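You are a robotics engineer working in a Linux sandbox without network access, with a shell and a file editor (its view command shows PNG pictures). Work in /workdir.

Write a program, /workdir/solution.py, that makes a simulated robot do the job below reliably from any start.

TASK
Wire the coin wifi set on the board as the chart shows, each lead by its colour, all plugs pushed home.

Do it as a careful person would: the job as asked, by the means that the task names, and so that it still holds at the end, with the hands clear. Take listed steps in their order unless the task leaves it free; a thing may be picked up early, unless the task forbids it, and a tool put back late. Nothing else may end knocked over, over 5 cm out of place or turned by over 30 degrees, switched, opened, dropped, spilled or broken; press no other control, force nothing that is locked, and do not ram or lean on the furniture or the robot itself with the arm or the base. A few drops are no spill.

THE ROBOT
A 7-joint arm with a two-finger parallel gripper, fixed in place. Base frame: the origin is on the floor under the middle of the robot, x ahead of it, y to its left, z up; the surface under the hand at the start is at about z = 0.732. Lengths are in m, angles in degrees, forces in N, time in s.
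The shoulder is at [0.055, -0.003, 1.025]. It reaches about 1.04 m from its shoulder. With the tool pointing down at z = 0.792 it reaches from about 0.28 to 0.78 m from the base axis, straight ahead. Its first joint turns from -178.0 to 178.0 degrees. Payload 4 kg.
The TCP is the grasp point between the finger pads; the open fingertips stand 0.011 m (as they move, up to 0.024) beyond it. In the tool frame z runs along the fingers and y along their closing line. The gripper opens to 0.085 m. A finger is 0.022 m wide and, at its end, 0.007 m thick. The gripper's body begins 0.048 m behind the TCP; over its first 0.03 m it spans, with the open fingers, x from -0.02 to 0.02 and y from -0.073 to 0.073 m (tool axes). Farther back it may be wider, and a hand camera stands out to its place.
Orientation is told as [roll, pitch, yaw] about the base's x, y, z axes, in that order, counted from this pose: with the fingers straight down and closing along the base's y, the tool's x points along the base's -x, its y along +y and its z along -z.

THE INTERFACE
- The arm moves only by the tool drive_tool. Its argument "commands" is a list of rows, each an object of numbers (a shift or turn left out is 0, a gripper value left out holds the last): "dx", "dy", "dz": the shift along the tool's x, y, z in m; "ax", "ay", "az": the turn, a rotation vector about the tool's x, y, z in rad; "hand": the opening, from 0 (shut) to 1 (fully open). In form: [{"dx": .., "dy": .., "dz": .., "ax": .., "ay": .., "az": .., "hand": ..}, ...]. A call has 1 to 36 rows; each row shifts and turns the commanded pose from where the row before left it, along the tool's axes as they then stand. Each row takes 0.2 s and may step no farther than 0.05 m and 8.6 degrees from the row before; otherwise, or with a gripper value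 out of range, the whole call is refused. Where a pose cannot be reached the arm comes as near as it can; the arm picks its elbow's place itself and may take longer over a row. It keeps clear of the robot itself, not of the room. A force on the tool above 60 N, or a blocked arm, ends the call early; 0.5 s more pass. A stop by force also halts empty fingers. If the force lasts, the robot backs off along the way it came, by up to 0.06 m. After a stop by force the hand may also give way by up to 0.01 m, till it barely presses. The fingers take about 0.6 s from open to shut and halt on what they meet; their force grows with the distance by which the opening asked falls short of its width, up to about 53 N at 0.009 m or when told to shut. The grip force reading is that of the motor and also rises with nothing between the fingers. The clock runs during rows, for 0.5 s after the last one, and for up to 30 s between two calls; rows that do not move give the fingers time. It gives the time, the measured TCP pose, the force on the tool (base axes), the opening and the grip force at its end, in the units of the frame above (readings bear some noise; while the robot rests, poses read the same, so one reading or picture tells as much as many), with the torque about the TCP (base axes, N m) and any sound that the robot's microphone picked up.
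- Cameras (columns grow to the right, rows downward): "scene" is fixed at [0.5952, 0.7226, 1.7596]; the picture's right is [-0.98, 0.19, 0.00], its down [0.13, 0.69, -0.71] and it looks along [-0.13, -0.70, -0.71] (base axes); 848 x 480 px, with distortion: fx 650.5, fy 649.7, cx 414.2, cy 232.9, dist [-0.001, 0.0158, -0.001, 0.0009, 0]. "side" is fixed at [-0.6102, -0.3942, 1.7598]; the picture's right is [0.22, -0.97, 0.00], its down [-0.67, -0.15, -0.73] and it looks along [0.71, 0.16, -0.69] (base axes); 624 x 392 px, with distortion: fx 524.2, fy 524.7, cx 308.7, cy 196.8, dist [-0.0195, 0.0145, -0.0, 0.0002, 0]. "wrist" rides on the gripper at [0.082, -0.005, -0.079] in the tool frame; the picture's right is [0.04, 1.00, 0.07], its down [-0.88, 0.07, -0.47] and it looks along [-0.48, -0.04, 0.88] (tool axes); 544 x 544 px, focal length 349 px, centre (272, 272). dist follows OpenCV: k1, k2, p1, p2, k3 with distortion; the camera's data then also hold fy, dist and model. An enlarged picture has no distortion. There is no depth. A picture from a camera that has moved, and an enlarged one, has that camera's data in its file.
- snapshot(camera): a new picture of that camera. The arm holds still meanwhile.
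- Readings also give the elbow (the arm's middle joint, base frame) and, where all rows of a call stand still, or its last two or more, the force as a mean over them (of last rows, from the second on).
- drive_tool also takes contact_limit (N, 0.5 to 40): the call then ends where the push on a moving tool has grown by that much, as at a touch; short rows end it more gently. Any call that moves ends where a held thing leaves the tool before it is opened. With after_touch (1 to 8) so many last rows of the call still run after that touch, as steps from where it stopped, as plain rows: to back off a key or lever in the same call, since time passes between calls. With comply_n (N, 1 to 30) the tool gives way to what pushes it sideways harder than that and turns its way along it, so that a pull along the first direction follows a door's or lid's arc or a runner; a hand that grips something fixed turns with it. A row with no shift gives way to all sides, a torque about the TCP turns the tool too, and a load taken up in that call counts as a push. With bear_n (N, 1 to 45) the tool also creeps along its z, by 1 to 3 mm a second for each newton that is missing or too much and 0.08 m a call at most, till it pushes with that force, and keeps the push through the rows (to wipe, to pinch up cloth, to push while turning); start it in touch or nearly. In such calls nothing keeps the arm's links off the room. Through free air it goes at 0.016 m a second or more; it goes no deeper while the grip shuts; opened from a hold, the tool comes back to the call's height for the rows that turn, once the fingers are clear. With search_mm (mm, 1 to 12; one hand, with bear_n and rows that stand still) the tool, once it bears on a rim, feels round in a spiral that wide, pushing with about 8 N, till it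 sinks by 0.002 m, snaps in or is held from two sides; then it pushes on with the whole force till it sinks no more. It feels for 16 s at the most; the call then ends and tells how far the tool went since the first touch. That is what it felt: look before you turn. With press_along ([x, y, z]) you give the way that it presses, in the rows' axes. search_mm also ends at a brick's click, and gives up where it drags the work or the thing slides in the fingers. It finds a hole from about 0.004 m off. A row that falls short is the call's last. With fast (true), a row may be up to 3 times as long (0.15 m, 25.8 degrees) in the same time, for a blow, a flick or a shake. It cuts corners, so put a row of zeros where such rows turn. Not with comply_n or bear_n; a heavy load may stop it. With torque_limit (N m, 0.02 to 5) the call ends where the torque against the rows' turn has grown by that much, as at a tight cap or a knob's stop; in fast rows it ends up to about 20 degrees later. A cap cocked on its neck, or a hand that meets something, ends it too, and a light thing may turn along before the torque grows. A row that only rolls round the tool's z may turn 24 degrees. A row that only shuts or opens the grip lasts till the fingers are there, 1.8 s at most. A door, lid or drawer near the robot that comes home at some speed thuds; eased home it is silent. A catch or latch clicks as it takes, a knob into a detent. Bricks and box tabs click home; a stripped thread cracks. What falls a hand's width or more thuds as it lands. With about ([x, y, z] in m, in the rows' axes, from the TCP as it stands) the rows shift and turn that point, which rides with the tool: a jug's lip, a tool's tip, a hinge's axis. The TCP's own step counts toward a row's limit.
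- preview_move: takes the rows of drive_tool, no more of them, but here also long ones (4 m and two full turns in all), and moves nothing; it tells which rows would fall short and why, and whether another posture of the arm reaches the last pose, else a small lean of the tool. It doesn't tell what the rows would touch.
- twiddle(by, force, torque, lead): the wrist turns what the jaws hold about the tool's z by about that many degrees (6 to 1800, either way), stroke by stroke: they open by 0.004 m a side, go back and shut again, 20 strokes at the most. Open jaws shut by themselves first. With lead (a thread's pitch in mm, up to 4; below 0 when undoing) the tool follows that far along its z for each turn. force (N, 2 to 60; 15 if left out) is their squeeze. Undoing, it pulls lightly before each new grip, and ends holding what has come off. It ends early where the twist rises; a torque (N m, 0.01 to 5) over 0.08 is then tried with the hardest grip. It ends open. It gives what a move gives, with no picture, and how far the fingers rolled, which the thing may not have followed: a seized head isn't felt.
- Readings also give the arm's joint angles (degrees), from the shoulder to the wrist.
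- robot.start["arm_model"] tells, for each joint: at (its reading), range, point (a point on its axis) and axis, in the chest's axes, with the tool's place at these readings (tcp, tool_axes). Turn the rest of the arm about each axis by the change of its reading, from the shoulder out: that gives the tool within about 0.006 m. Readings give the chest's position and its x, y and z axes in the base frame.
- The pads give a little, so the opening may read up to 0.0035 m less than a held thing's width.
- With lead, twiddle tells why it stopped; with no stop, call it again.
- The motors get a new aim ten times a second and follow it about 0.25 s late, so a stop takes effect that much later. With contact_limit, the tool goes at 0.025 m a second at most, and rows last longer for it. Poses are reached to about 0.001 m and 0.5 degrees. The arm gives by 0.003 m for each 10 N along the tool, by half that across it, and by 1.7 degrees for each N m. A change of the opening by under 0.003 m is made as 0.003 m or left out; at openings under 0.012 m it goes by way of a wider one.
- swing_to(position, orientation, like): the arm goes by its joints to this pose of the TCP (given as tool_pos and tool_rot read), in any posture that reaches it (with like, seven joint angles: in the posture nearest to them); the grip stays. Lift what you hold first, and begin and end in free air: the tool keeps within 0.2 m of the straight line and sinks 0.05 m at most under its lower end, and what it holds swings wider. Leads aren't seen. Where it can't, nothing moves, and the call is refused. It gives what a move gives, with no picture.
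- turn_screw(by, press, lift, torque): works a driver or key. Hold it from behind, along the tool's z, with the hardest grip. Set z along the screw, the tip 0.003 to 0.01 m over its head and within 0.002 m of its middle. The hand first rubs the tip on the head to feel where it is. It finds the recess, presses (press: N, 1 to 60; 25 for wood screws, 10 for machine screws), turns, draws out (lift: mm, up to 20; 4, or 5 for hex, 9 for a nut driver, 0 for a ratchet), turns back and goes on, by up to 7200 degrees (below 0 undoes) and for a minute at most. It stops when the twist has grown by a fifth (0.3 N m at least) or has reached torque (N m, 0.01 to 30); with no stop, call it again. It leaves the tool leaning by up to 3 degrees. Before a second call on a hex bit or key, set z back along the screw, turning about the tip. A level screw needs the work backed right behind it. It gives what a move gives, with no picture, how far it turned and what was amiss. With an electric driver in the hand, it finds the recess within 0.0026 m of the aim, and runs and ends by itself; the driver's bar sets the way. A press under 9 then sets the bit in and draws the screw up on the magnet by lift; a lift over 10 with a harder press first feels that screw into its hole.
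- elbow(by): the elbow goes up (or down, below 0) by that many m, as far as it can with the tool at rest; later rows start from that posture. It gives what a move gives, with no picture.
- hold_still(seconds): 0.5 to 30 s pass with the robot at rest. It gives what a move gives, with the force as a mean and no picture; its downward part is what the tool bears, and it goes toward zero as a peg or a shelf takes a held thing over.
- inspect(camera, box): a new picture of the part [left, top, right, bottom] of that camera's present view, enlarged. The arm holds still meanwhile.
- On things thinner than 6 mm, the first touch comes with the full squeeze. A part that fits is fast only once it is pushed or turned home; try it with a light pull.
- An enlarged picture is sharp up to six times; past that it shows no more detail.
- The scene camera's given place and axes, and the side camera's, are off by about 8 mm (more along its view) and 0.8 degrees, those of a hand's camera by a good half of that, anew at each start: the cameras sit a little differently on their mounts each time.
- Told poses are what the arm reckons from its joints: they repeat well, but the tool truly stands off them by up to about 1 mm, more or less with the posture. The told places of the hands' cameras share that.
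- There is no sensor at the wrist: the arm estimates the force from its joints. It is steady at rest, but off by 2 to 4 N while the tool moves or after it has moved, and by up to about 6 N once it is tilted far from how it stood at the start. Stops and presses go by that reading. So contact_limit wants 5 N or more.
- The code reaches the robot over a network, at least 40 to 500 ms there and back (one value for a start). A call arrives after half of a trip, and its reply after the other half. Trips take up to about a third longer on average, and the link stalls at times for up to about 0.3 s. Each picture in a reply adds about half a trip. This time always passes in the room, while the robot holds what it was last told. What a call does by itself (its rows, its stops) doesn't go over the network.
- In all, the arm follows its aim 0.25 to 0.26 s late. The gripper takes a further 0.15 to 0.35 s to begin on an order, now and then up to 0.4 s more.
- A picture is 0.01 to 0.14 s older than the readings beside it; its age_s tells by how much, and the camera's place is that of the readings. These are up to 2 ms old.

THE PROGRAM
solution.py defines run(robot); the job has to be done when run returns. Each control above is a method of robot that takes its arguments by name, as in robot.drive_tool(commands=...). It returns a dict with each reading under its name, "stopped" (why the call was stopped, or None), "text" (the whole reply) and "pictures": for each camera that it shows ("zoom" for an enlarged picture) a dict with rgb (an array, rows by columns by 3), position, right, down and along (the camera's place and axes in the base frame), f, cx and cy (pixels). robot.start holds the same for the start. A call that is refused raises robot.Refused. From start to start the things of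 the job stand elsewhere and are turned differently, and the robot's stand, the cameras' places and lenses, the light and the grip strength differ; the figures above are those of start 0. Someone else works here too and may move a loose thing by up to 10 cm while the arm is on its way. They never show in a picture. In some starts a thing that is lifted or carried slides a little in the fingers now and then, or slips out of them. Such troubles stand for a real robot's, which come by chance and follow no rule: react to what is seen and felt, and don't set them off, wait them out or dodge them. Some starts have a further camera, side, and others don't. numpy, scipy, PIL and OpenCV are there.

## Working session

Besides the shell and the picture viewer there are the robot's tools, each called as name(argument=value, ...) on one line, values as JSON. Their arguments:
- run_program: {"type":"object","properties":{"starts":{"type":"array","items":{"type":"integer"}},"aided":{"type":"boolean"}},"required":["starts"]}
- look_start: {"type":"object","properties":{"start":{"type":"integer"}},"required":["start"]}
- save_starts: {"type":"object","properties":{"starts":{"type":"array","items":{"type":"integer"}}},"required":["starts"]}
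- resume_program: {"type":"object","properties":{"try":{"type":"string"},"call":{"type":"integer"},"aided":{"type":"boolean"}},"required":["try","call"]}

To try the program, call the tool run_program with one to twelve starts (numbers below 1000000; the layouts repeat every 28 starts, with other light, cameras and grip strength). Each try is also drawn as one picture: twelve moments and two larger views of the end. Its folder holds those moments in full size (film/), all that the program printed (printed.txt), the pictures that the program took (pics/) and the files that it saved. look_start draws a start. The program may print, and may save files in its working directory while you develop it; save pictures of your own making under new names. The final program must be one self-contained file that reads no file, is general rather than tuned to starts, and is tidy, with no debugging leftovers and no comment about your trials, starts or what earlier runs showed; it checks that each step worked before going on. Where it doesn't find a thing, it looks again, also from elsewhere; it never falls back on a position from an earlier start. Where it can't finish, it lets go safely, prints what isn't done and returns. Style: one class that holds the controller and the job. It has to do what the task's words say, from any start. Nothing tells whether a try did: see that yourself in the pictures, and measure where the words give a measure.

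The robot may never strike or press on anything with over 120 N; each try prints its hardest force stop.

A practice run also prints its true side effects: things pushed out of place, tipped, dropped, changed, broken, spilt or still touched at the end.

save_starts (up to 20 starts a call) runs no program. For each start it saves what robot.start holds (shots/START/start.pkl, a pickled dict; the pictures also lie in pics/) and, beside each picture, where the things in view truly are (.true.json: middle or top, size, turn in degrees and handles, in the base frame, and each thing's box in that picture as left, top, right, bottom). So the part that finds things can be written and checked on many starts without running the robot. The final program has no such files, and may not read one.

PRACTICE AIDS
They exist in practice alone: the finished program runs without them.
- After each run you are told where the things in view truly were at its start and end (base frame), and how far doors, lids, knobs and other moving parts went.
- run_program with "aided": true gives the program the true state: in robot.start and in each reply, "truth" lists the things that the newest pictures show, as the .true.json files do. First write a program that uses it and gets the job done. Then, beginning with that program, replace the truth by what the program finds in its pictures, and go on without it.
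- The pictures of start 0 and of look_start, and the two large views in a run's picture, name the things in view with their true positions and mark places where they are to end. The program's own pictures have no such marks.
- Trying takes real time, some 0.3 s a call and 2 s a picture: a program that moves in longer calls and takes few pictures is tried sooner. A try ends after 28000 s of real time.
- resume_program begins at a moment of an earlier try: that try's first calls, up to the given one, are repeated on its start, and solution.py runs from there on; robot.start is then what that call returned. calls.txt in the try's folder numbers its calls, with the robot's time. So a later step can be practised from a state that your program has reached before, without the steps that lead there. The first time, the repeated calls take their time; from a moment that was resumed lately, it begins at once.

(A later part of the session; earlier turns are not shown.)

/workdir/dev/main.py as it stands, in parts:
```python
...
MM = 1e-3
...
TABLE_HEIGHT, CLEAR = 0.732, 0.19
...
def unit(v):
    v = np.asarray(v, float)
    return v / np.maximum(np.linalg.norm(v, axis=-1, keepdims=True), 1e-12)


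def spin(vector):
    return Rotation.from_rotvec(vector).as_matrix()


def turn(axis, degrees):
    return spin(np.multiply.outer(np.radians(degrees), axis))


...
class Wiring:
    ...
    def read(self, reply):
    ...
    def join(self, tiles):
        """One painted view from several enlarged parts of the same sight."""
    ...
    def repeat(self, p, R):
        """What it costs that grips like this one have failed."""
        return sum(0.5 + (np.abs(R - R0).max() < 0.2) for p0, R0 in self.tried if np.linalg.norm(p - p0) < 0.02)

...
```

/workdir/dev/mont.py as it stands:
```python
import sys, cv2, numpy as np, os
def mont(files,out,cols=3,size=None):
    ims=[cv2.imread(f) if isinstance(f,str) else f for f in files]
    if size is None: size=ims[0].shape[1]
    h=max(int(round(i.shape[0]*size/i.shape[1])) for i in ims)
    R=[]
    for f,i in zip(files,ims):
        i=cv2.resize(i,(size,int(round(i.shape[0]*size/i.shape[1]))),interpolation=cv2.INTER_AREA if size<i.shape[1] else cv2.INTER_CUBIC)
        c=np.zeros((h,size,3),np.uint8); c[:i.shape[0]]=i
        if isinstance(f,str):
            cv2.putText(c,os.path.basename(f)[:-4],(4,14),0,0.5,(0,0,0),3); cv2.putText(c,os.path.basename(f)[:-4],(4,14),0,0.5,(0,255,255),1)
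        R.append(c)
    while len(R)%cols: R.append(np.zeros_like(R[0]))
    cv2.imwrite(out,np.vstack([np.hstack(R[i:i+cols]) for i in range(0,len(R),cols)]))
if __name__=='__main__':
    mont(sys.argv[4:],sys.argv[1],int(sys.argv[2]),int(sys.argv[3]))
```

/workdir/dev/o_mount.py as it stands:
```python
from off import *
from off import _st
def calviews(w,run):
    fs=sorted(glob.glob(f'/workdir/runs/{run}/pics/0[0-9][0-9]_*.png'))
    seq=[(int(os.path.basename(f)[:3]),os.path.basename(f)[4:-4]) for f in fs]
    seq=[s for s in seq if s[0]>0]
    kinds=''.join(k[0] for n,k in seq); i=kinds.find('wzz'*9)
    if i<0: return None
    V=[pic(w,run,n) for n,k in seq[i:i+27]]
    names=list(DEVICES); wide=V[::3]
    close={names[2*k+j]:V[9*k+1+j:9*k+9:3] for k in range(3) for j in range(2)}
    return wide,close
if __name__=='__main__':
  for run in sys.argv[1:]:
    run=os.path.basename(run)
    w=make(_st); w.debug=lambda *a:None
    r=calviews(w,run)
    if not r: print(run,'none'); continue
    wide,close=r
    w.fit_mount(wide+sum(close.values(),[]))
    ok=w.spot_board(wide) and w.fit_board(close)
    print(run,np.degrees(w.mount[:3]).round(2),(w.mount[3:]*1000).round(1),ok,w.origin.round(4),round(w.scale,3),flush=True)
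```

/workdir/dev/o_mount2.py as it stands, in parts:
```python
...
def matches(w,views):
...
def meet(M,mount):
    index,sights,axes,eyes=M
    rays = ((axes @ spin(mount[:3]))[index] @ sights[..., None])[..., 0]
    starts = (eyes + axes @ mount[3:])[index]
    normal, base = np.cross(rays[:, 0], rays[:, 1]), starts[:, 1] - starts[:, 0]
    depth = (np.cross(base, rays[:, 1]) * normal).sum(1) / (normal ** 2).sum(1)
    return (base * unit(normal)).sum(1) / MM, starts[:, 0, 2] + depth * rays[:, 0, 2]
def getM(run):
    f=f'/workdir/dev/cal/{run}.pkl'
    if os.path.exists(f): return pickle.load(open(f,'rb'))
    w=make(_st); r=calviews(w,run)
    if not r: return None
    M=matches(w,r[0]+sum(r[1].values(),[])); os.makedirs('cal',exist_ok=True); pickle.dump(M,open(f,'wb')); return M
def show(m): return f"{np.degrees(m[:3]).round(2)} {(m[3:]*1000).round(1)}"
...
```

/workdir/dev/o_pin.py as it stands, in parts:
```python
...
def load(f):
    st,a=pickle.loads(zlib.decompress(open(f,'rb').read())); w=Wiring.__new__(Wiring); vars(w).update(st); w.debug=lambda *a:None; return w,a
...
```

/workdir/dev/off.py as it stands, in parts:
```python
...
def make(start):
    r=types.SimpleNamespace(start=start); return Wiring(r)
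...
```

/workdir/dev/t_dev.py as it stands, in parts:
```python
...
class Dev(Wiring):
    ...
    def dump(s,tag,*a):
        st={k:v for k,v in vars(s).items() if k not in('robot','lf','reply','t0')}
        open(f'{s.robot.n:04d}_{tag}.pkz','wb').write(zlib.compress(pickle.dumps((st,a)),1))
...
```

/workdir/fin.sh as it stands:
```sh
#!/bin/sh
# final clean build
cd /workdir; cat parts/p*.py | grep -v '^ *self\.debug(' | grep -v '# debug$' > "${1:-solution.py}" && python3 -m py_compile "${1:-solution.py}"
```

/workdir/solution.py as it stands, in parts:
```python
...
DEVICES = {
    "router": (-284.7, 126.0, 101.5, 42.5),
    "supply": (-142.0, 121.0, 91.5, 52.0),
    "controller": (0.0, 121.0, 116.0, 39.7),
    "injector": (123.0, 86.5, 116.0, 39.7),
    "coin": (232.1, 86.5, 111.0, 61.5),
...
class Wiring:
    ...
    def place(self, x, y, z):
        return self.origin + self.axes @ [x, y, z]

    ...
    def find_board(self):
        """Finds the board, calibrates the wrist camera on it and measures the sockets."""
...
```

```bash
cd /workdir/dev && cat ../runs/023_start142/pics/010_wrist.json ../runs/023_start142/pics/011_zoom.json ../runs/023_start141/pics/000_wrist.json ../runs/023_start137/pics/000_wrist.json ../runs/023_start142/pics/000_wrist.json| tr -d ' \n' | sed 's/}/}\n/g'; cat > o_mount3.py <<'E'
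from o_mount2 import *
def meet2(M,m):
    index,s,axes,eyes=M
    d=s[...,:2]/s[...,2:]; r2=(d**2).sum(-1,keepdims=True)
    d=d*(1+m[6]+m[7]*r2+m[8]*r2*(index<9)[...,None])*[1,1+m[9]]
    return meet((index,unit(np.concatenate([d,1+0*r2],-1)),axes,eyes),m[:6])
if __name__=='__main__':
  for run in sys.argv[1:]:
    run=os.path.basename(run); M=getM(run)
    if M is None: continue
    gap,h=meet(M,np.zeros(6)); keep=(abs(gap)<15)&(abs(h-TABLE_HEIGHT-0.05)<0.1); M=(M[0][keep],M[1][keep],*M[2:])
    print(run)
    for n in (6,7,10):
        m=np.zeros(n); F=lambda m:meet2(M,np.r_[m,np.zeros(10-n)])[0]
        for s in (1.5,0.25): r=least_squares(F,m,loss='cauchy',f_scale=s,x_scale=MM); m=r.x
        g=F(m); print(f"  {show(m[:6])} {m[6:].round(4)} med {np.median(abs(g)):.2f} cost {r.cost:.0f}",' '.join(f'{np.median(abs(g[(M[0]==k).any(1)])):.1f}' for k in range(27)))
E
python3 o_mount3.py ../runs/023_start{142,137,132,141}
```

```text
{"position":[0.8042,-0.1108,1.0629],"right":[-0.6882,-0.6408,0.3403],"down":[-0.6753,0.7373,0.0227],"along":[-0.2654,-0.2142,-0.9401],"f":406.5,"cx":272.0,"cy":272.0,"age_s":0.025}
{"position":[0.8041,-0.1109,1.063],"right":[-0.6882,-0.6409,0.34],"down":[-0.6753,0.7372,0.0227],"along":[-0.2652,-0.214,-0.9402],"f":899.0,"cx":484.3,"cy":404.7,"age_s":0.034}
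{"position":[0.0401,-0.4472,1.1468],"right":[0.001,0.9973,-0.0744],"down":[0.9024,0.0311,0.4298],"along":[0.4309,-0.0675,-0.8999],"f":403.3,"cx":272.0,"cy":272.0,"age_s":0.057}
{"position":[0.2298,-0.3425,1.1636],"right":[-0.0251,0.9987,-0.0433],"down":[0.8625,0.0435,0.5041],"along":[0.5053,-0.0248,-0.8626],"f":371.5,"cx":272.0,"cy":272.0,"age_s":0.118}
{"position":[0.1794,-0.3717,1.0985],"right":[0.069,0.9969,-0.038],"down":[0.8703,-0.0415,0.4907],"along":[0.4876,-0.067,-0.8705],"f":406.5,"cx":272.0,"cy":272.0,"age_s":0.039}
023_start142
  [ 0.89 -0.51 -0.35] [ 2.3 10.  -4.8] [] med 0.96 cost 515 0.6 1.1 0.3 0.8 1.0 1.4 1.2 0.8 0.9 2.3 3.7 0.2 0.6 0.6 0.3 0.8 1.0 1.9 0.4 3.0 1.2 0.8 1.6 0.8 1.0 1.5 0.8
  [ 0.76 -0.44 -0.35] [ 1.9  9.2 -1.6] [0.011] med 0.97 cost 514 0.5 1.2 0.3 0.8 1.0 1.4 1.2 0.8 1.0 2.3 3.7 0.2 0.6 0.7 0.4 0.8 0.9 1.9 0.4 3.1 1.2 0.8 1.6 0.9 1.0 1.5 0.8
  [ 1.08 -0.45 -0.34] [ 1.9 11.3 -4.8] [ 0.007 -0.019 -0.001 -0.005] med 0.85 cost 509 0.5 1.1 0.4 0.5 0.8 1.7 0.9 0.8 0.8 2.4 3.8 0.2 0.6 0.6 0.3 0.7 1.1 2.4 0.4 3.1 1.1 0.6 1.4 0.6 0.8 1.4 0.5
023_start137
  [ 0.24 -0.91 -0.52] [1.5 1.5 1.7] [] med 0.82 cost 354 1.0 1.3 0.9 0.3 0.8 1.0 0.8 0.6 1.1 1.0 1.3 1.3 0.5 1.2 0.7 0.3 1.4 0.8 0.3 0.6 0.5 0.5 0.8 0.8 1.3 1.2 1.2
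  [ 0.08 -0.68 -0.49] [0.3 0.8 7.2] [0.019] med 0.81 cost 352 1.0 1.2 0.9 0.3 0.9 0.9 0.7 0.5 1.1 1.0 1.3 1.5 0.5 1.3 0.7 0.2 1.4 0.7 0.3 0.6 0.6 0.5 0.9 0.8 1.2 1.2 1.3
  [ 0.28 -0.85 -0.44] [1.2 2.4 2.3] [ 0.004 -0.01   0.002  0.005] med 0.83 cost 348 1.1 1.1 1.2 0.3 1.0 0.7 0.9 0.4 0.9 1.0 1.2 1.7 0.5 1.1 0.7 0.2 1.4 0.8 0.2 0.8 0.4 0.4 0.6 0.8 1.3 1.2 1.2
023_start132
  [ 0.57 -0.12  0.52] [-1.6  1.4  3. ] [] med 0.31 cost 232 0.4 0.5 0.4 0.3 0.4 0.2 0.3 0.2 0.3 0.3 0.4 0.4 0.5 0.5 0.5 0.2 0.2 0.2 0.2 0.2 0.2 0.3 0.2 0.4 0.4 0.2 0.2
  [ 0.64 -0.16  0.52] [-1.4  1.9  1.1] [-0.007] med 0.30 cost 231 0.5 0.5 0.4 0.3 0.4 0.2 0.2 0.2 0.3 0.3 0.4 0.3 0.5 0.5 0.5 0.2 0.2 0.2 0.2 0.2 0.2 0.3 0.2 0.4 0.4 0.2 0.2
  [ 0.62 -0.17  0.52] [-1.4  1.9 -0.9] [-0.011 -0.014  0.005  0.001] med 0.29 cost 225 0.4 0.4 0.3 0.3 0.4 0.2 0.2 0.2 0.2 0.2 0.4 0.4 0.5 0.5 0.5 0.2 0.2 0.2 0.2 0.2 0.2 0.3 0.2 0.3 0.4 0.3 0.3
023_start141
  [-0.46  0.11 -0.29] [ 2.  -1.1 -1.6] [] med 0.15 cost 175 0.1 0.2 0.1 0.1 0.1 0.1 0.1 0.2 0.2 0.1 0.2 0.2 0.1 0.1 0.1 0.1 0.1 0.2 0.2 0.1 0.2 0.1 0.2 0.2 0.2 0.2 0.1
  [-0.48  0.12 -0.29] [ 1.9 -1.2 -0.8] [0.003] med 0.14 cost 174 0.1 0.2 0.1 0.1 0.1 0.1 0.1 0.2 0.2 0.1 0.2 0.2 0.1 0.1 0.1 0.1 0.1 0.2 0.1 0.1 0.1 0.1 0.2 0.2 0.2 0.2 0.1
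  [-0.47  0.12 -0.29] [ 2.  -1.2 -0.8] [ 0.003 -0.001  0.001 -0.   ] med 0.14 cost 174 0.1 0.2 0.1 0.1 0.1 0.1 0.1 0.2 0.2 0.2 0.2 0.2 0.1 0.1 0.1 0.1 0.1 0.2 0.1 0.1 0.1 0.1 0.2 0.2 0.2 0.2 0.1
```

```bash
cd /workdir/dev && cat > o_mount4.py <<'E'
from o_mount2 import *
ST=np.r_[np.arange(9),[3*(k//2)+j for k in range(6) for j in range(3)]]
def meet3(M,m):
    index,s,axes,eyes=M
    c=m[6:].reshape(9,6)[ST]
    return meet((index,s,axes@spin(c[:,:3]),eyes+(axes@c[:,3:,None])[...,0]),m[:6])
if __name__=='__main__':
  for run in sys.argv[1:]:
    run=os.path.basename(run); M=getM(run)
    gap,h=meet(M,np.zeros(6)); keep=(abs(gap)<15)&(abs(h-TABLE_HEIGHT-0.05)<0.1); M=(M[0][keep],M[1][keep],*M[2:])
    print(run)
    m=np.zeros(6)
    for s in (1.5,0.25): m=least_squares(lambda m:meet(M,m)[0],m,loss='cauchy',f_scale=s,x_scale=MM).x
    g=meet(M,m)[0]; S=ST[M[0]]; S.sort(1)
    for a in range(9):
        print(' '.join((f'{np.median(g[k]):5.1f}/{np.median(abs(g[k]-np.median(g[k]))):.1f}({k.sum():4d})' if (k:=(S==[a,b]).all(1)).sum()>8 else ' '*15) for b in range(1,9)))
    m=np.r_[m,np.zeros(54)]
    for s in (2,0.6,0.25): m=least_squares(lambda m:np.r_[meet3(M,m)[0],np.repeat(m[6:]/MM*0.05,20)],m,loss='cauchy',f_scale=s,x_scale=MM,max_nfev=25).x
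    g=meet3(M,m)[0]; print(show(m[:6]),np.median(abs(g)))
    for c in m[6:].reshape(9,6): print('   ',show(c))
E
python3 o_mount4.py ../runs/023_start{142,137,132}
```

```text
023_start142
  3.8/0.4( 356)   0.1/0.2( 517)  -0.8/0.8(  71)                                                                                
                  0.3/0.2( 386)   0.7/0.5(  70)   1.5/0.8(  58)                                                                
                                  0.1/0.2(  45)  -0.2/0.1(  51)   1.3/0.7(  91)                                                
                                                  0.1/0.2( 627)   1.3/0.3( 681)   0.1/0.2( 176)                                
                                                                  3.4/0.3( 619)   3.6/0.1( 124)   0.4/0.4( 163)                
                                                                                                  0.1/0.2( 228)  -0.5/0.3( 272)
                                                                                                  1.8/0.3( 386)   0.4/0.4( 546)
                                                                                                                  1.5/0.3( 398)
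                                                                                                                               
[-33.19  17.98  30.27] [  1.7 149.8  71.6] 0.026089118812951326
    [ 0.  0. -0.] [351.6 -72.5 131.3]
    [ 0.02  0.   -0.  ] [227.    1.3   4.1]
    [-0.01  0.01 -0.02] [  2.   74.2 -41.6]
    [ 0.   -0.01  0.01] [-1.6 -0.  44.9]
    [-0.01 -0.01  0.01] [  -1.7 -103.5  -14. ]
    [ 0. -0.  0.] [-0.4 -0.5 45. ]
    [-0.01  0.01 -0.02] [ 13.1  36.5 -30. ]
    [-0.01 -0.    0.  ] [-190.3  -29.    -1. ]
    [0. 0. 0.] [-313.2  -82.3  111.5]
023_start137
 -1.1/0.3( 350)   0.6/0.4( 455)  -0.3/0.3(  54)                                                                                
                  1.4/0.3( 365)   0.1/0.4(  56)   2.4/0.9(  49)                                                                
                                  0.6/0.3(  63)   1.4/0.6(  50)   1.0/0.4(  60)                                                
                                                  0.1/0.2( 434)  -0.0/0.2( 473)  -1.0/0.3( 110)                                
                                                                  1.8/0.2( 490)   0.4/0.2( 107)  -0.1/0.3( 138)                
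                                                                                                  0.5/0.2( 150)  -0.4/0.4( 192)
                                                                                                 -0.7/0.4( 347)  -0.8/0.7( 387)
                                                                                                                  1.1/0.3( 372)
                                                                                                                               
[ 0.07 -0.36 -0.38] [-1.2  2.4  2.7] 0.1325889921881967
    [0.07 0.   0.23] [ 3.4 -0.6  0.5]
    [0.16 0.21 0.06] [ 1.3 -0.6 -1.9]
    [-0.25 -0.26 -0.05] [ 0.6 -0.  -1.9]
    [-0.12 -0.05 -0.08] [-1.6 -0.7  1.2]
    [ 0.12 -0.2  -0.15] [-0.5  0.6  0.6]
    [-0.06  0.13 -0.02] [ 0.9 -0.8  0.6]
    [-0.12  0.08  0.09] [-0.4  0.9  1. ]
    [ 0.02 -0.02 -0.02] [-1.7  0.8 -0. ]
    [0.09 0.03 0.01] [-1.2  0.5 -0.4]
023_start132
 -0.3/0.2( 295)  -0.4/0.2( 384)  -1.1/0.2(  75)                                                                                
                  0.5/0.1( 349)  -0.2/0.2(  37)  -0.4/0.4(  40)                                                                
                                 -0.3/0.1(  90)  -0.1/0.2(  77)   0.1/0.3(  75)                                                
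                                                 -0.2/0.2( 501)   0.1/0.2( 502)  -0.0/0.2( 190)                                
                                                                  0.2/0.1( 503)  -0.1/0.2( 213)   0.4/0.2( 156)                
                                                                                                 -0.1/0.2( 226)   0.4/0.2( 276)
                                                                                                 -0.3/0.2( 458)   0.3/0.1( 477)
                                                                                                                  0.1/0.1( 413)
                                                                                                                               
[ 53.79 -77.58  28.02] [ 13.9 122.7 106.9] 0.017160070761581245
    [ 0. -0. -0.] [334.3 -89.8 120.5]
    [ 0.01  0.   -0.  ] [232.3  -0.8   0.2]
    [-0.01  0.01 -0.01] [ 28.2  94.5 -49.8]
    [-0.01 -0.    0.  ] [-0.2  2.6 36.5]
    [-0.01 -0.01  0.02] [ -4.7 -87.7 -15.9]
    [ 0.01  0.01 -0.01] [ 2.7 -0.5 33.9]
    [-0.01 -0.    0.  ] [ -0.3  51.4 -36.9]
    [ 0.01 -0.    0.  ] [-191.3   -0.6    0.5]
    [ 0.01 -0.   -0.  ] [-298.8  -55.7   92.8]
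```

```bash
cd /workdir && sed -n 80,140p dev/t_dev.py; cat dev/t_collect.py; python3 - <<'E'
import pickle
s=pickle.load(open('/workdir/shots/0/start.pkl','rb'))
print(s['arm_model']); print(s.keys())
E
rm -rf runs/023_start142/pics/[0-9][0-9][0-9][0-9]*; cat shots/0/pics/000_wrist.true.json | head -c 1200
```

```text
        elif tag=='pinch':
            p,g=a; s.log(tag,f'cost {p.cost:.1f} w {s.width*1000:.1f}',s.local(p.part.middle)*1000,'span',round(p.part.span,3),'goal',s.local(g.middle)*1000,round(heading(g.axis@s.axes)),round(g.cost,1))
        elif tag=='check': s.dump(tag,*a)
        elif tag=='stands':
            so,q,h=a; s.st=getattr(s,'st','')+f"{so[:3]}{so[-3:]} {q.fit:.2f} {(q.middle-h.middle)[2]*1000:.1f}|"
        elif tag in('tug','hooked'): s.log(tag.upper(),*a,s.local(s.p)*1000,s.force@s.axes,s.reply['stopped'][:90] if s.reply['stopped'] else ''); s.scene(tag)
        elif tag=='press':
            d,l,m=a; k=int(np.argmax(np.array(d)*1000+np.array(l)/20)); m=np.array(m); s.log(tag,' '.join(f'{x*1000:.1f}:{y:.0f}' for x,y in zip(d[1:k+1],l[1:])),'top',m[k],'end',m[-1],f'{l[-1]:.0f}')
        elif tag in('seated','setback'):
            s.log(tag.upper(),*a); s.dump('state'); s.scene(tag)
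        else: s.log(tag,*a)
    def scene(s,tag):
        v=s.view(s.robot.start['pictures']['scene']) if 'scene' in s.robot.start['pictures'] else s.sc
        s.sc=v
        q=s.project(v,np.array([s.place(x,y,z) for x in(-.37,.4) for y in(-.25,.06) for z in (0,.12)])); h,w=v.rgb.shape[:2]
        box=[int(x) for x in np.r_[np.maximum(q.min(0),0),np.minimum(q.max(0),[w,h])]]
        s.save(tag,[s.robot.inspect(camera='scene',box=box)['pictures']['zoom']['rgb'][:,:,::-1]])
    def check_sockets(s):
        s.st=''; b=set(s.seated); super().check_sockets(); s.log('CHECK lost',b-s.seated,s.st)
    def find_board(s):
        super().find_board(); s.log('board',True,s.origin*1000,heading(s.axes[:,0]),s.scale,s.mount*1000); s.dump('state')
def run(robot):
    d=Dev(robot)
    try:
        with contextlib.redirect_stdout(open('out.txt','w')): d.work()
    except BaseException:
        d.log(traceback.format_exc()); print(traceback.format_exc()[-300:])
    import resource; d.log('END',len(d.seated),f'wall {time.time()-d.t0:.0f} cpu {time.process_time():.0f} MB',resource.getrusage(0).ru_maxrss//1024); print('seated',len(d.seated))

import pickle, time
class Dev(Wiring):
    def go(s):
        t0=time.time(); D=dict(start=s.robot.start)
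        def pr(t): print(t,round(time.time()-t0,1),s.reply['time'],s.joints,s.p,s.reply['stopped'],[k for k in s.reply if 'reach' in k])
        print('wall',time.time())
        views=[s.view(p) for p in s.robot.start['pictures'].values()]
        print(s.spot_board(views),s.origin,s.scale)
        s.drive([dict(hand=0.3)])
        s.look(s.place(0,-0.05,0),s.place(0,-0.2,0.6)); pr('over')
        views.append(s.picture()); D['over']=views[-1]
        print(s.spot_board(views),s.origin,s.scale); D['board']=(s.origin,s.axes,s.scale)
        names=list(DEVICES); D['cal']=[]
        for k in range(3):
            pair=names[2*k:2*k+2]; x=np.mean([DEVICES[n][0] for n in pair])*MM*s.scale
            for side,back in ((-1,0.03),(0,0.14),(1,0.03)):
                s.look(s.place(x,0,0.045),s.place(x+0.11*side,-back,0.33),side*30*(-1)**k); pr('cal')
                D['cal'].append((None,s.picture()))
                for n in pair: D['cal'].append((n,s.picture(s.place(DEVICES[n][0]*MM*s.scale,0,DEVICES[n][3]*MM),0.17)))
        D['sur']=[]
        for x,y,ex,ey in ((0.28,-0.17,0.36,-0.12),(0.2,-0.17,0.18,-0.25),(0,-0.17,0,-0.08),(-0.2,-0.17,-0.18,-0.25),(-0.28,-0.17,-0.36,-0.12)):
            s.look(s.place(x,y,0),s.place(ex,ey,0.44)); pr('sur'); D['sur'].append(s.picture())
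        D['truth']=s.robot.snapshot(camera='scene').get('truth')
        D['close']=[]
        T=[t for t in D['truth'] if 'plug' in t['name']]; T.sort(key=lambda t:np.array(t['centre'])@s.axes[:,0])
        for t in T:
            c=np.array(t['centre']); vs=[]
            for side in (-1,1):
                s.look(c,c+s.axes@[0.09*side,0.02,0.27]); pr('close'); vs.append(s.picture(c,0.08))
            D['close'].append((t,vs))
        pickle.dump(D,open('data.pkl','wb')); print('wall',time.time())
def run(robot): Dev(robot).go()
{'at': [-58.84, 22.87, -0.08, 82.34, 0.0, 74.64, -121.34], 'range': [[-175.0, 175.0], [-126.0, 126.0], [-175.0, 175.0], [2.0, 145.0], [-175.0, 175.0], [-117.0, 117.0], [-175.0, 175.0]], 'point': [[0.06, 0.0, -0.1284], [0.0554, -0.0028, 0.0], [0.0923, -0.0761, 0.1938], [0.14, -0.1427, 0.3877], [0.2498, -0.3114, 0.333], [0.3029, -0.3987, 0.3052], [0.3034, -0.3989, 0.1377]], 'axis': [[0.0, 0.0, 1.0], [0.8557, 0.5174, 0.0], [-0.2011, 0.3326, -0.9214], [0.8551, 0.5185, 0.0005], [-0.5005, 0.8251, 0.2624], [0.8551, 0.5185, 0.0006], [-0.0018, 0.0019, 1.0]], 'slides': [False, False, False, False, False, False, False], 'tcp': [0.3036, -0.3992, -0.0043], 'tool_axes': [[-1.0, 0.0019, -0.0018], [0.0019, 1.0, -0.0019], [0.0018, -0.0019, -1.0]]}
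dict_keys(['stopped', 'text', 'time', 'tool_pos', 'tool_rot', 'wrist_force', 'wrist_torque', 'gripper_width', 'grasp_force', 'joint angles', 'elbow', 'chest position', 'chest axes', 'pictures', 'arm_model'])
{"time_s": 0.0, "things": [{"name": "blue lead", "centre": [0.397, -0.276, 0.735], "corners": [[0.525, -0.114, 0.741], [0.525, -0.114, 0.741], [0.266, -0.436, 0.738], [0.266, -0.436, 0.738]], "top_z": 0.741, "box": [265, 138, 507, 368]}, {"name": "blue plug", "centre": [0.537, -0.098, 0.742], "size": [0.015, 0.012, 0.044], "yaw": -39.0, "tilt": 92, "foot_top_z": [0.734, 0.75], "box": [504, 366, 530, 389]}, {"name": "blue plug", "centre": [0.254, -0.453, 0.738], "size": [0.015, 0.012, 0.044], "yaw": 144.0, "tilt": 90, "foot_top_z": [0.732, 0.744], "box": [225, 103, 267, 141]}, {"name": "red lead", "centre": [0.546, -0.087, 0.735], "corners": [[0.623, -0.003, 0.738], [0.623, -0.003, 0.738], [0.47, -0.171, 0.738], [0.47, -0.171, 0.738]], "top_z": 0.738, "box": [475, 329, 544, 412]}, {"name": "red plug", "centre": [0.635, 0.01, 0.738], "size": [0.011, 0.011, 0.041], "yaw": -42.0, "tilt": 90, "foot_top_z": [0.732, 0.743]}, {"name": "red plug", "centre": [0.458, -0.184, 0.738], "size": [0.011, 0.011, 0.041], "yaw": 138.0, "tilt": 90, "foot_top_z": [0.732, 0.743], "box": [456, 308, 477, 331]}, {"name": "yellow lead", "centre": [0.318, -0.443, 0.736], "corners": [[0.262, -0.588, 0.738], [0
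```

```bash
cd /workdir && cat > dev/t_kin.py <<'E'


import pickle, time, zlib
class Kin(Wiring):
    def picture(s,*a):
        m=s.mount; s.mount=np.zeros(6); v=super().picture(*a); s.mount=m
        s.D['views'].append(dict(vars(v),joints=s.joints,tag=s.tag,station=s.station,wide=not a,chest=s.reply['chest position'],cax=s.reply['chest axes'],elbow=s.reply['elbow']))
        v.eye,v.axes=v.eye+v.axes@m[3:],v.axes@spin(m[:3])
        return v
    def look(s,*a):
        s.station+=1; return super().look(*a)
    def fit_board(s,close):
        print('fit',super().fit_board(close)); return True
    def go(s):
        s.D=dict(start=s.robot.start,views=[]); s.tag='cal'; s.station=-2
        s.find_board(); s.D['board']=(s.origin,s.axes,s.scale,s.sockets,s.mount)
        s.tag='again'
        for k,pair in list(enumerate(zip(list(DEVICES)[::2], list(DEVICES)[1::2])))[1:2]:
            x=np.mean([DEVICES[n][0] for n in pair])*MM
            for side,back in ((1,0.03),(0,0.14),(-1,0.03)):
                s.look(s.place(x,0,0.045),s.place(x+0.11*side,-back,0.33),30*side*(-1)**k); s.picture()
                for n in pair: s.picture(s.place(DEVICES[n][0]*MM,0,0.045),0.17)
        s.tag='extra'
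        for n,dx,dy,z,roll in (('router',0,-0.1,0.2,0),('router',0.05,0.03,0.2,60),('supply',0,-0.08,0.2,-70),('supply',0,-0.12,0.25,-150),('controller',0,-0.1,0.25,-90),('controller',0,-0.1,0.2,0),('controller',0.05,-0.05,0.25,90),('injector',0,-0.12,0.25,150),('injector',-0.08,-0.06,0.2,40),('coin',0,-0.1,0.22,-60),('aerial',0,-0.1,0.2,0),('aerial',-0.05,0,0.22,80)):
            c=s.place(DEVICES[n][0]*MM,0,0.045)
            s.look(c,s.place(DEVICES[n][0]*MM+dx,dy,z+0.04),roll); s.picture(); s.picture(c,0.15)
        s.D['truth']=s.robot.snapshot(camera='scene').get('truth')
        open('data.pkz','wb').write(zlib.compress(pickle.dumps(s.D),1))
def run(robot): Kin(robot).go()
E
./fin.sh /tmp/c.py && cat /tmp/c.py dev/t_kin.py > solution.py
```

```text
(no output)
```

run_program(starts=[142,137,132,138], aided=true)

```text
start 142: the program ran to its end; ended at 123 s after 118 calls; force stops 0; side effects: none; picture: runs/024_start142/film.png
truly, at the start (base frame, m): blue lead middle [0.555, -0.255, 0.731]; blue plug middle [0.668, -0.062, 0.735], turned -27.0 degrees; blue plug middle [0.423, -0.438, 0.735], turned 144.0 degrees; red lead middle [0.638, -0.207, 0.732]; red plug middle [0.676, -0.091, 0.734], turned -16.0 degrees; red plug middle [0.564, -0.312, 0.734], turned 138.0 degrees; yellow lead middle [0.41, -0.455, 0.733]; yellow plug middle [0.538, -0.341, 0.735], turned -70.0 degrees; yellow plug middle [0.331, -0.609, 0.735], turned 159.0 degrees; orange lead middle [0.526, -0.172, 0.731]; orange plug middle [0.633, -0.022, 0.734], turned -37.0 degrees; orange plug middle [0.405, -0.312, 0.734], turned 144.0 degrees; white lead middle [0.293, -0.529, 0.731]; white plug middle [0.331, -0.403, 0.733], turned -17.0 degrees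; white plug middle [0.251, -0.647, 0.733], turned 138.0 degrees; green lead middle [0.57, -0.11, 0.735]
truly, at the end (base frame, m): blue lead middle [0.555, -0.255, 0.731]; blue plug middle [0.668, -0.062, 0.735], turned -27.0 degrees; blue plug middle [0.423, -0.438, 0.735], turned 144.0 degrees; red lead middle [0.638, -0.207, 0.732]; red plug middle [0.676, -0.091, 0.734], turned -16.0 degrees; red plug middle [0.564, -0.312, 0.734], turned 138.0 degrees; yellow lead middle [0.41, -0.455, 0.733]; yellow plug middle [0.538, -0.341, 0.735], turned -70.0 degrees; yellow plug middle [0.331, -0.609, 0.735], turned 159.0 degrees; orange lead middle [0.526, -0.172, 0.731]; orange plug middle [0.633, -0.022, 0.734], turned -37.0 degrees; orange plug middle [0.405, -0.312, 0.734], turned 144.0 degrees; white lead middle [0.293, -0.529, 0.731]; white plug middle [0.331, -0.403, 0.733], turned -17.0 degrees; white plug middle [0.251, -0.647, 0.733], turned 138.0 degrees; green lead middle [0.57, -0.11, 0.735]
fit False

start 137: the program ran to its end; ended at 121 s after 121 calls; force stops 0; side effects: none; picture: runs/024_start137/film.png
truly, at the start (base frame, m): blue lead middle [0.339, -0.49, 0.741]; blue plug middle [0.518, -0.353, 0.744], turned -62.0 degrees; blue plug middle [0.152, -0.61, 0.744], turned 101.0 degrees; red lead middle [0.487, -0.272, 0.741]; red plug middle [0.604, -0.235, 0.743], turned -93.0 degrees; red plug middle [0.414, -0.365, 0.743], turned 148.0 degrees; yellow lead middle [0.25, -0.602, 0.741]; yellow plug middle [0.379, -0.487, 0.744], turned -47.0 degrees; yellow plug middle [0.103, -0.664, 0.744], turned 74.0 degrees; orange lead middle [0.456, -0.259, 0.741]; orange plug middle [0.591, -0.133, 0.743],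 turned -47.0 degrees; orange plug middle [0.32, -0.385, 0.743], turned 133.0 degrees; white lead middle [0.146, -0.525, 0.741]; white plug middle [0.226, -0.432, 0.742], turned -77.0 degrees; white plug middle [0.085, -0.639, 0.742], turned 152.0 degrees; green lead middle [0.447, -0.225, 0.741]
truly, at the end (base frame, m): blue lead middle [0.339, -0.49, 0.741]; blue plug middle [0.518, -0.353, 0.744], turned -62.0 degrees; blue plug middle [0.152, -0.61, 0.744], turned 101.0 degrees; red lead middle [0.487, -0.272, 0.741]; red plug middle [0.604, -0.235, 0.743], turned -93.0 degrees; red plug middle [0.414, -0.365, 0.743], turned 148.0 degrees; yellow lead middle [0.25, -0.602, 0.741]; yellow plug middle [0.379, -0.487, 0.744], turned -47.0 degrees; yellow plug middle [0.103, -0.664, 0.744], turned 74.0 degrees; orange lead middle [0.456, -0.259, 0.741]; orange plug middle [0.591, -0.133, 0.743], turned -47.0 degrees; orange plug middle [0.32, -0.385, 0.743], turned 133.0 degrees; white lead middle [0.146, -0.525, 0.741]; white plug middle [0.226, -0.432, 0.742], turned -77.0 degrees; white plug middle [0.085, -0.639, 0.742], turned 152.0 degrees; green lead middle [0.447, -0.225, 0.741]
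fit False

start 132: the program ran to its end; ended at 109 s after 119 calls; force stops 0; side effects: none; picture: runs/024_start132/film.png
truly, at the start (base frame, m): blue lead middle [0.533, -0.358, 0.736]; blue plug middle [0.693, -0.204, 0.731], turned -47.0 degrees; blue plug middle [0.437, -0.54, 0.769], turned 175.0 degrees; red lead middle [0.553, -0.318, 0.728]; red plug middle [0.616, -0.203, 0.73], turned -30.0 degrees; red plug middle [0.493, -0.435, 0.73], turned 151.0 degrees; yellow lead middle [0.32, -0.528, 0.728]; yellow plug middle [0.434, -0.392, 0.731], turned -47.0 degrees; yellow plug middle [0.202, -0.66, 0.731], turned 129.0 degrees; orange lead middle [0.549, -0.271, 0.728]; orange plug middle [0.638, -0.118, 0.73], turned -37.0 degrees; orange plug middle [0.404, -0.361, 0.73], turned 86.0 degrees; white lead middle [0.312, -0.515, 0.729]; white plug middle [0.438, -0.479, 0.73], turned -76.0 degrees; white plug middle [0.192, -0.559, 0.729], turned 114.0 degrees; green lead middle [0.456, -0.156, 0.725]
truly, at the end (base frame, m): blue lead middle [0.533, -0.358, 0.736]; blue plug middle [0.693, -0.204, 0.731], turned -47.0 degrees; blue plug middle [0.437, -0.54, 0.769], turned 175.0 degrees; red lead middle [0.553, -0.318, 0.728]; red plug middle [0.616, -0.203, 0.73], turned -30.0 degrees; red plug middle [0.493, -0.435, 0.73], turned 151.0 degrees; yellow lead middle [0.32, -0.528, 0.728]; yellow plug middle [0.434, -0.392, 0.731], turned -47.0 degrees; yellow plug middle [0.202, -0.66, 0.731], turned 129.0 degrees; orange lead middle [0.549, -0.271, 0.728]; orange plug middle [0.638, -0.118, 0.73], turned -37.0 degrees; orange plug middle [0.404, -0.361, 0.73], turned 86.0 degrees; white lead middle [0.312, -0.515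, 0.729]; white plug middle [0.438, -0.479, 0.73], turned -76.0 degrees; white plug middle [0.192, -0.559, 0.729], turned 114.0 degrees; green lead middle [0.456, -0.156, 0.725]
fit True

start 138: the program ran to its end; ended at 119 s after 120 calls; force stops 0; side effects: none; picture: runs/024_start138/film.png
truly, at the start (base frame, m): blue lead middle [0.483, -0.386, 0.733]; blue plug middle [0.644, -0.225, 0.737], turned -44.0 degrees; blue plug middle [0.312, -0.535, 0.737], turned 125.0 degrees; red lead middle [0.526, -0.289, 0.736]; red plug middle [0.609, -0.198, 0.736], turned -29.0 degrees; red plug middle [0.412, -0.321, 0.736], turned 74.0 degrees; yellow lead middle [0.326, -0.543, 0.736]; yellow plug middle [0.463, -0.442, 0.737], turned -60.0 degrees; yellow plug middle [0.214, -0.668, 0.737], turned 123.0 degrees; orange lead middle [0.454, -0.266, 0.733]; orange plug middle [0.552, -0.162, 0.736], turned -28.0 degrees; orange plug middle [0.342, -0.37, 0.736], turned 163.0 degrees; white lead middle [0.18, -0.58, 0.733]; white plug middle [0.277, -0.505, 0.735], turned -24.0 degrees; white plug middle [0.083, -0.66, 0.735], turned 135.0 degrees; green lead middle [0.48, -0.337, 0.735]
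truly, at the end (base frame, m): blue lead middle [0.483, -0.386, 0.733]; blue plug middle [0.644, -0.225, 0.737], turned -44.0 degrees; blue plug middle [0.312, -0.535, 0.737], turned 125.0 degrees; red lead middle [0.526, -0.289, 0.736]; red plug middle [0.609, -0.198, 0.736], turned -29.0 degrees; red plug middle [0.412, -0.321, 0.736], turned 74.0 degrees; yellow lead middle [0.326, -0.543, 0.736]; yellow plug middle [0.463, -0.442, 0.737], turned -60.0 degrees; yellow plug middle [0.214, -0.668, 0.737], turned 123.0 degrees; orange lead middle [0.454, -0.266, 0.733]; orange plug middle [0.552, -0.162, 0.736], turned -28.0 degrees; orange plug middle [0.342, -0.37, 0.736], turned 163.0 degrees; white lead middle [0.18, -0.58, 0.733]; white plug middle [0.277, -0.505, 0.735], turned -24.0 degrees; white plug middle [0.083, -0.66, 0.735], turned 135.0 degrees; green lead middle [0.48, -0.337, 0.735]
fit True
```

```bash
cd /workdir && ./fin.sh && cd dev && cat > o_kin.py <<'E'
from o_mount2 import *
from off import _st
def load(run):
    f=f'/workdir/dev/cal/{run}_k.pkl'
    if os.path.exists(f): return pickle.load(open(f,'rb'))
    D=pickle.loads(zlib.decompress(open(f'/workdir/runs/{run}/data.pkz','rb').read())); w=make(D['start'])
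    V=[Record(**v) for v in D['views'] if v['station']>=0]
    M=matches(w,V)
    for v in V: v.rgb=None
    R=(M,V,D['start']['arm_model'],D['board']); pickle.dump(R,open(f,'wb')); return R
def chain(model,q,chest):
    R,t=np.eye(3),np.array(chest,float); A=[];P=[]
    for a,p,q0,qi in zip(model['axis'],model['point'],model['at'],q):
        a=unit(a);p=np.array(p); A.append(R@a);P.append(R@p+t); T=turn(a,qi-q0); t=t+R@(p-T@p); R=R@T
    return np.array(A),np.array(P),R@model['tcp']+t,R@np.array(model['tool_axes']).T
if __name__=='__main__':
  for run in sys.argv[1:]:
    run=os.path.basename(run); M,V,model,B=load(run); print(run)
    st=np.array([v.station for v in V]); tags=np.array([v.tag for v in V])
    C=[chain(model,v.joints,v.chest) for v in V]; A=np.array([c[0] for c in C]); P=np.array([c[1] for c in C])
    gap,h=meet(M,B[4]); keep=(abs(gap)<10)&(abs(h-TABLE_HEIGHT-0.03)<0.05); M=(M[0][keep],M[1][keep],*M[2:])
    def F(m,M):
        w=A*m[6:13,None]; return meet((M[0],M[1],spin(w.sum(1))@M[2],M[3]+np.cross(w,M[3][:,None]-P).sum(1)),m[:6])[0]
    for n in (6,13):
        m=np.r_[B[4],np.zeros(n-6)]; G=lambda m:F(np.r_[m,np.zeros(13-n)],M)
        for s in (1.5,0.25): r=least_squares(lambda m:np.r_[G(m),m[6:]*20],m,loss='cauchy',f_scale=s,x_scale=MM); m=r.x
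        g=G(m); print(f"  {show(m[:6])} {np.degrees(m[6:]).round(2)} med {np.median(abs(g)):.2f} cost {r.cost:.0f}\n   ",' '.join(f'{np.median(abs(g[(st[M[0]]==k).any(1)])):.1f}' for k in np.unique(st)))
    if '142' in run:
        for v,c in zip(V,C):
            if v.wide: print(v.station,v.joints,((c[2]-v.p)*1000).round(1),np.degrees(Rotation.from_matrix(c[3]@v.R.T).as_rotvec()).round(2),((v.eye-v.p)@v.R*1000).round(1),v.chest)
E
python3 o_kin.py ../runs/024_*
```

```text
024_start132
  [ 0.49 -0.21  0.52] [-1.1  1.   2.5] [] med 0.30 cost 1157
    0.3 0.3 0.4 0.3 0.4 0.3 0.2 0.3 0.3 0.3 0.3 0.3 0.4 0.3 0.3 0.3 0.3 0.2 0.2 0.3 0.3 0.3 0.3 0.2
  [ 0.41 -0.17  0.33] [-1.2  0.5  2.7] [-1.59 -0.07 -0.03 -0.06 -0.   -0.01 -0.2 ] med 0.18 cost 812
    0.2 0.2 0.2 0.2 0.2 0.2 0.2 0.1 0.2 0.2 0.1 0.2 0.3 0.2 0.3 0.2 0.2 0.2 0.2 0.2 0.2 0.1 0.2 0.2
024_start137
  [ 0.21 -0.45 -0.32] [-0.9  1.9 -1.1] [] med 0.80 cost 2289
    1.2 2.7 1.3 0.5 1.2 0.4 0.7 0.7 0.8 0.5 0.3 0.7 1.6 1.2 1.2 1.7 0.8 0.8 1.0 1.1 0.4 0.7 1.2 0.6
  [ 0.03  0.13 -0.84] [-3.3  1.3 -2. ] [-2.39  0.09 -0.26 -0.11  0.14  0.24 -0.71] med 0.15 cost 588
    0.2 0.1 0.2 0.2 0.1 0.2 0.1 0.1 0.2 0.2 0.1 0.1 0.2 0.3 0.1 0.1 0.1 0.2 0.1 0.1 0.2 0.1 0.1 0.1
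024_start138
  [ 0.18  0.57 -0.39] [ -4.3  -1.9 -11.9] [] med 0.39 cost 1861
    0.3 0.4 0.4 0.3 0.6 0.4 0.3 0.3 0.3 0.4 0.5 0.4 0.3 0.2 0.6 0.7 0.3 0.3 0.9 0.2 0.4 0.3 0.5 0.3
  [ 0.4   1.35 -2.32] [ -6.8  -1.  -11.4] [-1.59  0.01 -0.05 -0.03  0.07  0.1  -2.21] med 0.16 cost 914
    0.2 0.2 0.2 0.1 0.1 0.2 0.2 0.2 0.3 0.2 0.2 0.1 0.2 0.2 0.2 0.2 0.1 0.1 0.1 0.2 0.2 0.2 0.2 0.2
024_start142
  [ 1.32  0.71 -0.39] [-4.1  6.7 -4.5] [] med 1.30 cost 3488
    1.7 0.7 0.9 2.2 1.6 0.8 1.7 1.3 1.2 1.2 1.7 1.7 0.9 1.3 0.6 0.7 1.7 1.0 1.8 0.7 1.1 1.3 1.5 1.2
  [ 0.24  2.35 -3.96] [-7.5  3.  -2.9] [-1.56  0.14 -0.11 -0.14  0.29  0.01 -4.51] med 0.15 cost 815
    0.2 0.2 0.1 0.1 0.2 0.2 0.2 0.1 0.2 0.1 0.1 0.1 0.2 0.2 0.1 0.3 0.1 0.1 0.1 0.1 0.2 0.1 0.1 0.2
0 [  1.3  59.6 -15.   36.6  48.2  87.7 -51.4] [ 0.1 -0.8  0.2] [-0.01  0.01 -0.04] [ 81.4   5.9 -82.2] [-0.0001, 0.0, 1.0248]
1 [-10.   26.2  -6.2 112.   90.9  20.3 -87.9] [-0.2 -0.   0.1] [ 0.    0.04 -0.02] [ 81.4   5.8 -82. ] [-0.0001, 0.0, 1.0248]
2 [-74.3  66.3 -82.7  82.2  53.3  48.3  11.5] [-0.2 -0.4  0.5] [-0.07 -0.03 -0.03] [ 80.9   5.7 -81.8] [-0.0001, 0.0, 1.0248]
3 [-26.   31.8   0.6  84.   24.3  45.8   8.8] [-0.4  0.  -0. ] [ 0.03 -0.02 -0.08] [ 81.    5.8 -82.4] [-0.0001, 0.0, 1.0248]
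4 [-22.9  19.7  19.1 125.9  20.4 -10.5 -20. ] [-0.2 -0.2 -0.4] [0. 0. 0.] [ 81.1   5.8 -82.1] [-0.0001, 0.0, 1.0248]
5 [-68.   36.1 -29.8  80.3   7.   47.2 -25.7] [ 0.3  0.1 -0.2] [-0.01 -0.01  0.02] [ 81.    5.6 -82.4] [-0.0001, 0.0, 1.0248]
6 [-28.9  39.8   7.   81.3  43.5  52.  -72.9] [-0.9 -0.2 -0.1] [-0.04 -0.01 -0.01] [ 80.9   5.8 -81.9] [-0.0001, 0.0, 1.0248]
7 [-75.2  24.5 -13.  116.   53.5  -5.1 -48.1] [-0.5  0.1 -0.6] [ 0.13  0.   -0.1 ] [ 81.3   5.9 -82.3] [-0.0001, 0.0, 1.0248]
8 [-100.2   69.4  -78.7   48.6   40.    76.1   25.2] [-0.1  0.4 -0.5] [0.01 0.08 0.04] [ 81.2   5.7 -82.4] [-0.0001, 0.0, 1.0248]
9 [-51.1  33.1   0.1  80.4 -17.6  49.2  -8.2] [-0.5  0.  -0.2] [0.06 0.04 0.02] [ 81.1   5.8 -82.2] [-0.0001, 0.0, 1.0248]
10 [-38.   19.8   1.2 125.6 -10.4 -10.9  12.8] [0. 0. 0.] [-0.04 -0.03  0.01] [ 81.1   5.7 -82.1] [-0.0001, 0.0, 1.0248]
11 [-9.  33.4 29.5 85.4 -0.6 42.2 27.9] [-0.1  0.1  0.1] [ 0.04 -0.05 -0.02] [ 81.3   6.  -82.6] [-0.0001, 0.0, 1.0248]
12 [ 16.   44.8  28.9 104.9 -11.7  -7.1   5.1] [ 0.1 -0.8  0.4] [ 0.   -0.05 -0.16] [ 81.1   5.7 -82. ] [-0.0001, 0.0, 1.0248]
13 [-34.5  67.3  -9.6  37.7 -27.1  72.6  87.3] [ 0.2  0.5 -0.1] [-0.01 -0.09 -0.03] [ 81.3   5.6 -82.1] [-0.0001, 0.0, 1.0248]
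14 [ 26.3  60.   60.6  82.1 -28.9  40.  -68.9] [ 0.1 -0.1 -0.1] [ 0.02 -0.   -0.03] [ 81.1   5.6 -82. ] [-0.0001, 0.0, 1.0248]
15 [   9.1   62.3   68.8   47.3  -42.3   84.3 -135.6] [ 0.   0.1 -0.1] [ 0.    0.01 -0.03] [ 81.3   5.8 -82.4] [-0.0001, 0.0, 1.0248]
16 [ -15.8   39.8    2.7   79.4   30.4   51.8 -125. ] [ 0.4 -0.2  0.6] [ 0.03 -0.06 -0.02] [ 81.2   5.5 -82.3] [-0.0001, 0.0, 1.0248]
17 [ 10.1  53.7  64.1 124.1  48.3 -43.3 -67.4] [ 0.4  0.5 -0.4] [-0.02  0.01  0.05] [ 81.    5.6 -82.1] [-0.0001, 0.0, 1.0248]
18 [-35.5  59.3  52.3  59.3 105.6 -91.4 -36.3] [-0.  -0.  -0.5] [-0.01  0.02  0.  ] [ 81.2   5.6 -82.1] [-0.0001, 0.0, 1.0248]
19 [-33.   53.6  56.7  60.  119.2 -85.4   9.8] [0.7 0.1 0.7] [ 0.04 -0.1   0.06] [ 81.    6.  -82.3] [-0.0001, 0.0, 1.0248]
20 [  3.3  56.2  74.3 107.6  88.7 -41.9 -64.4] [-0.3 -0.5  0.1] [ 0.02 -0.03 -0.01] [ 81.1   5.6 -82. ] [-0.0001, 0.0, 1.0248]
21 [   0.5   69.9   91.6   99.7   93.7  -59.2 -175.3] [-0.3  0.1 -0.4] [-0.02 -0.02 -0.04] [ 81.    5.5 -82.4] [-0.0001, 0.0, 1.0248]
22 [-28.3  59.8  67.8 109.9  62.5 -58.7 -90.6] [ 0.3  0.1 -0.3] [ 0.06 -0.01  0.13] [ 81.4   5.7 -82.2] [-0.0001, 0.0, 1.0248]
23 [-48.5  67.5  71.1  42.3 107.9 -88.  -69.8] [0.3 0.5 0.1] [0.03 0.02 0.13] [ 81.    5.6 -82.2] [-0.0001, 0.0, 1.0248]
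```

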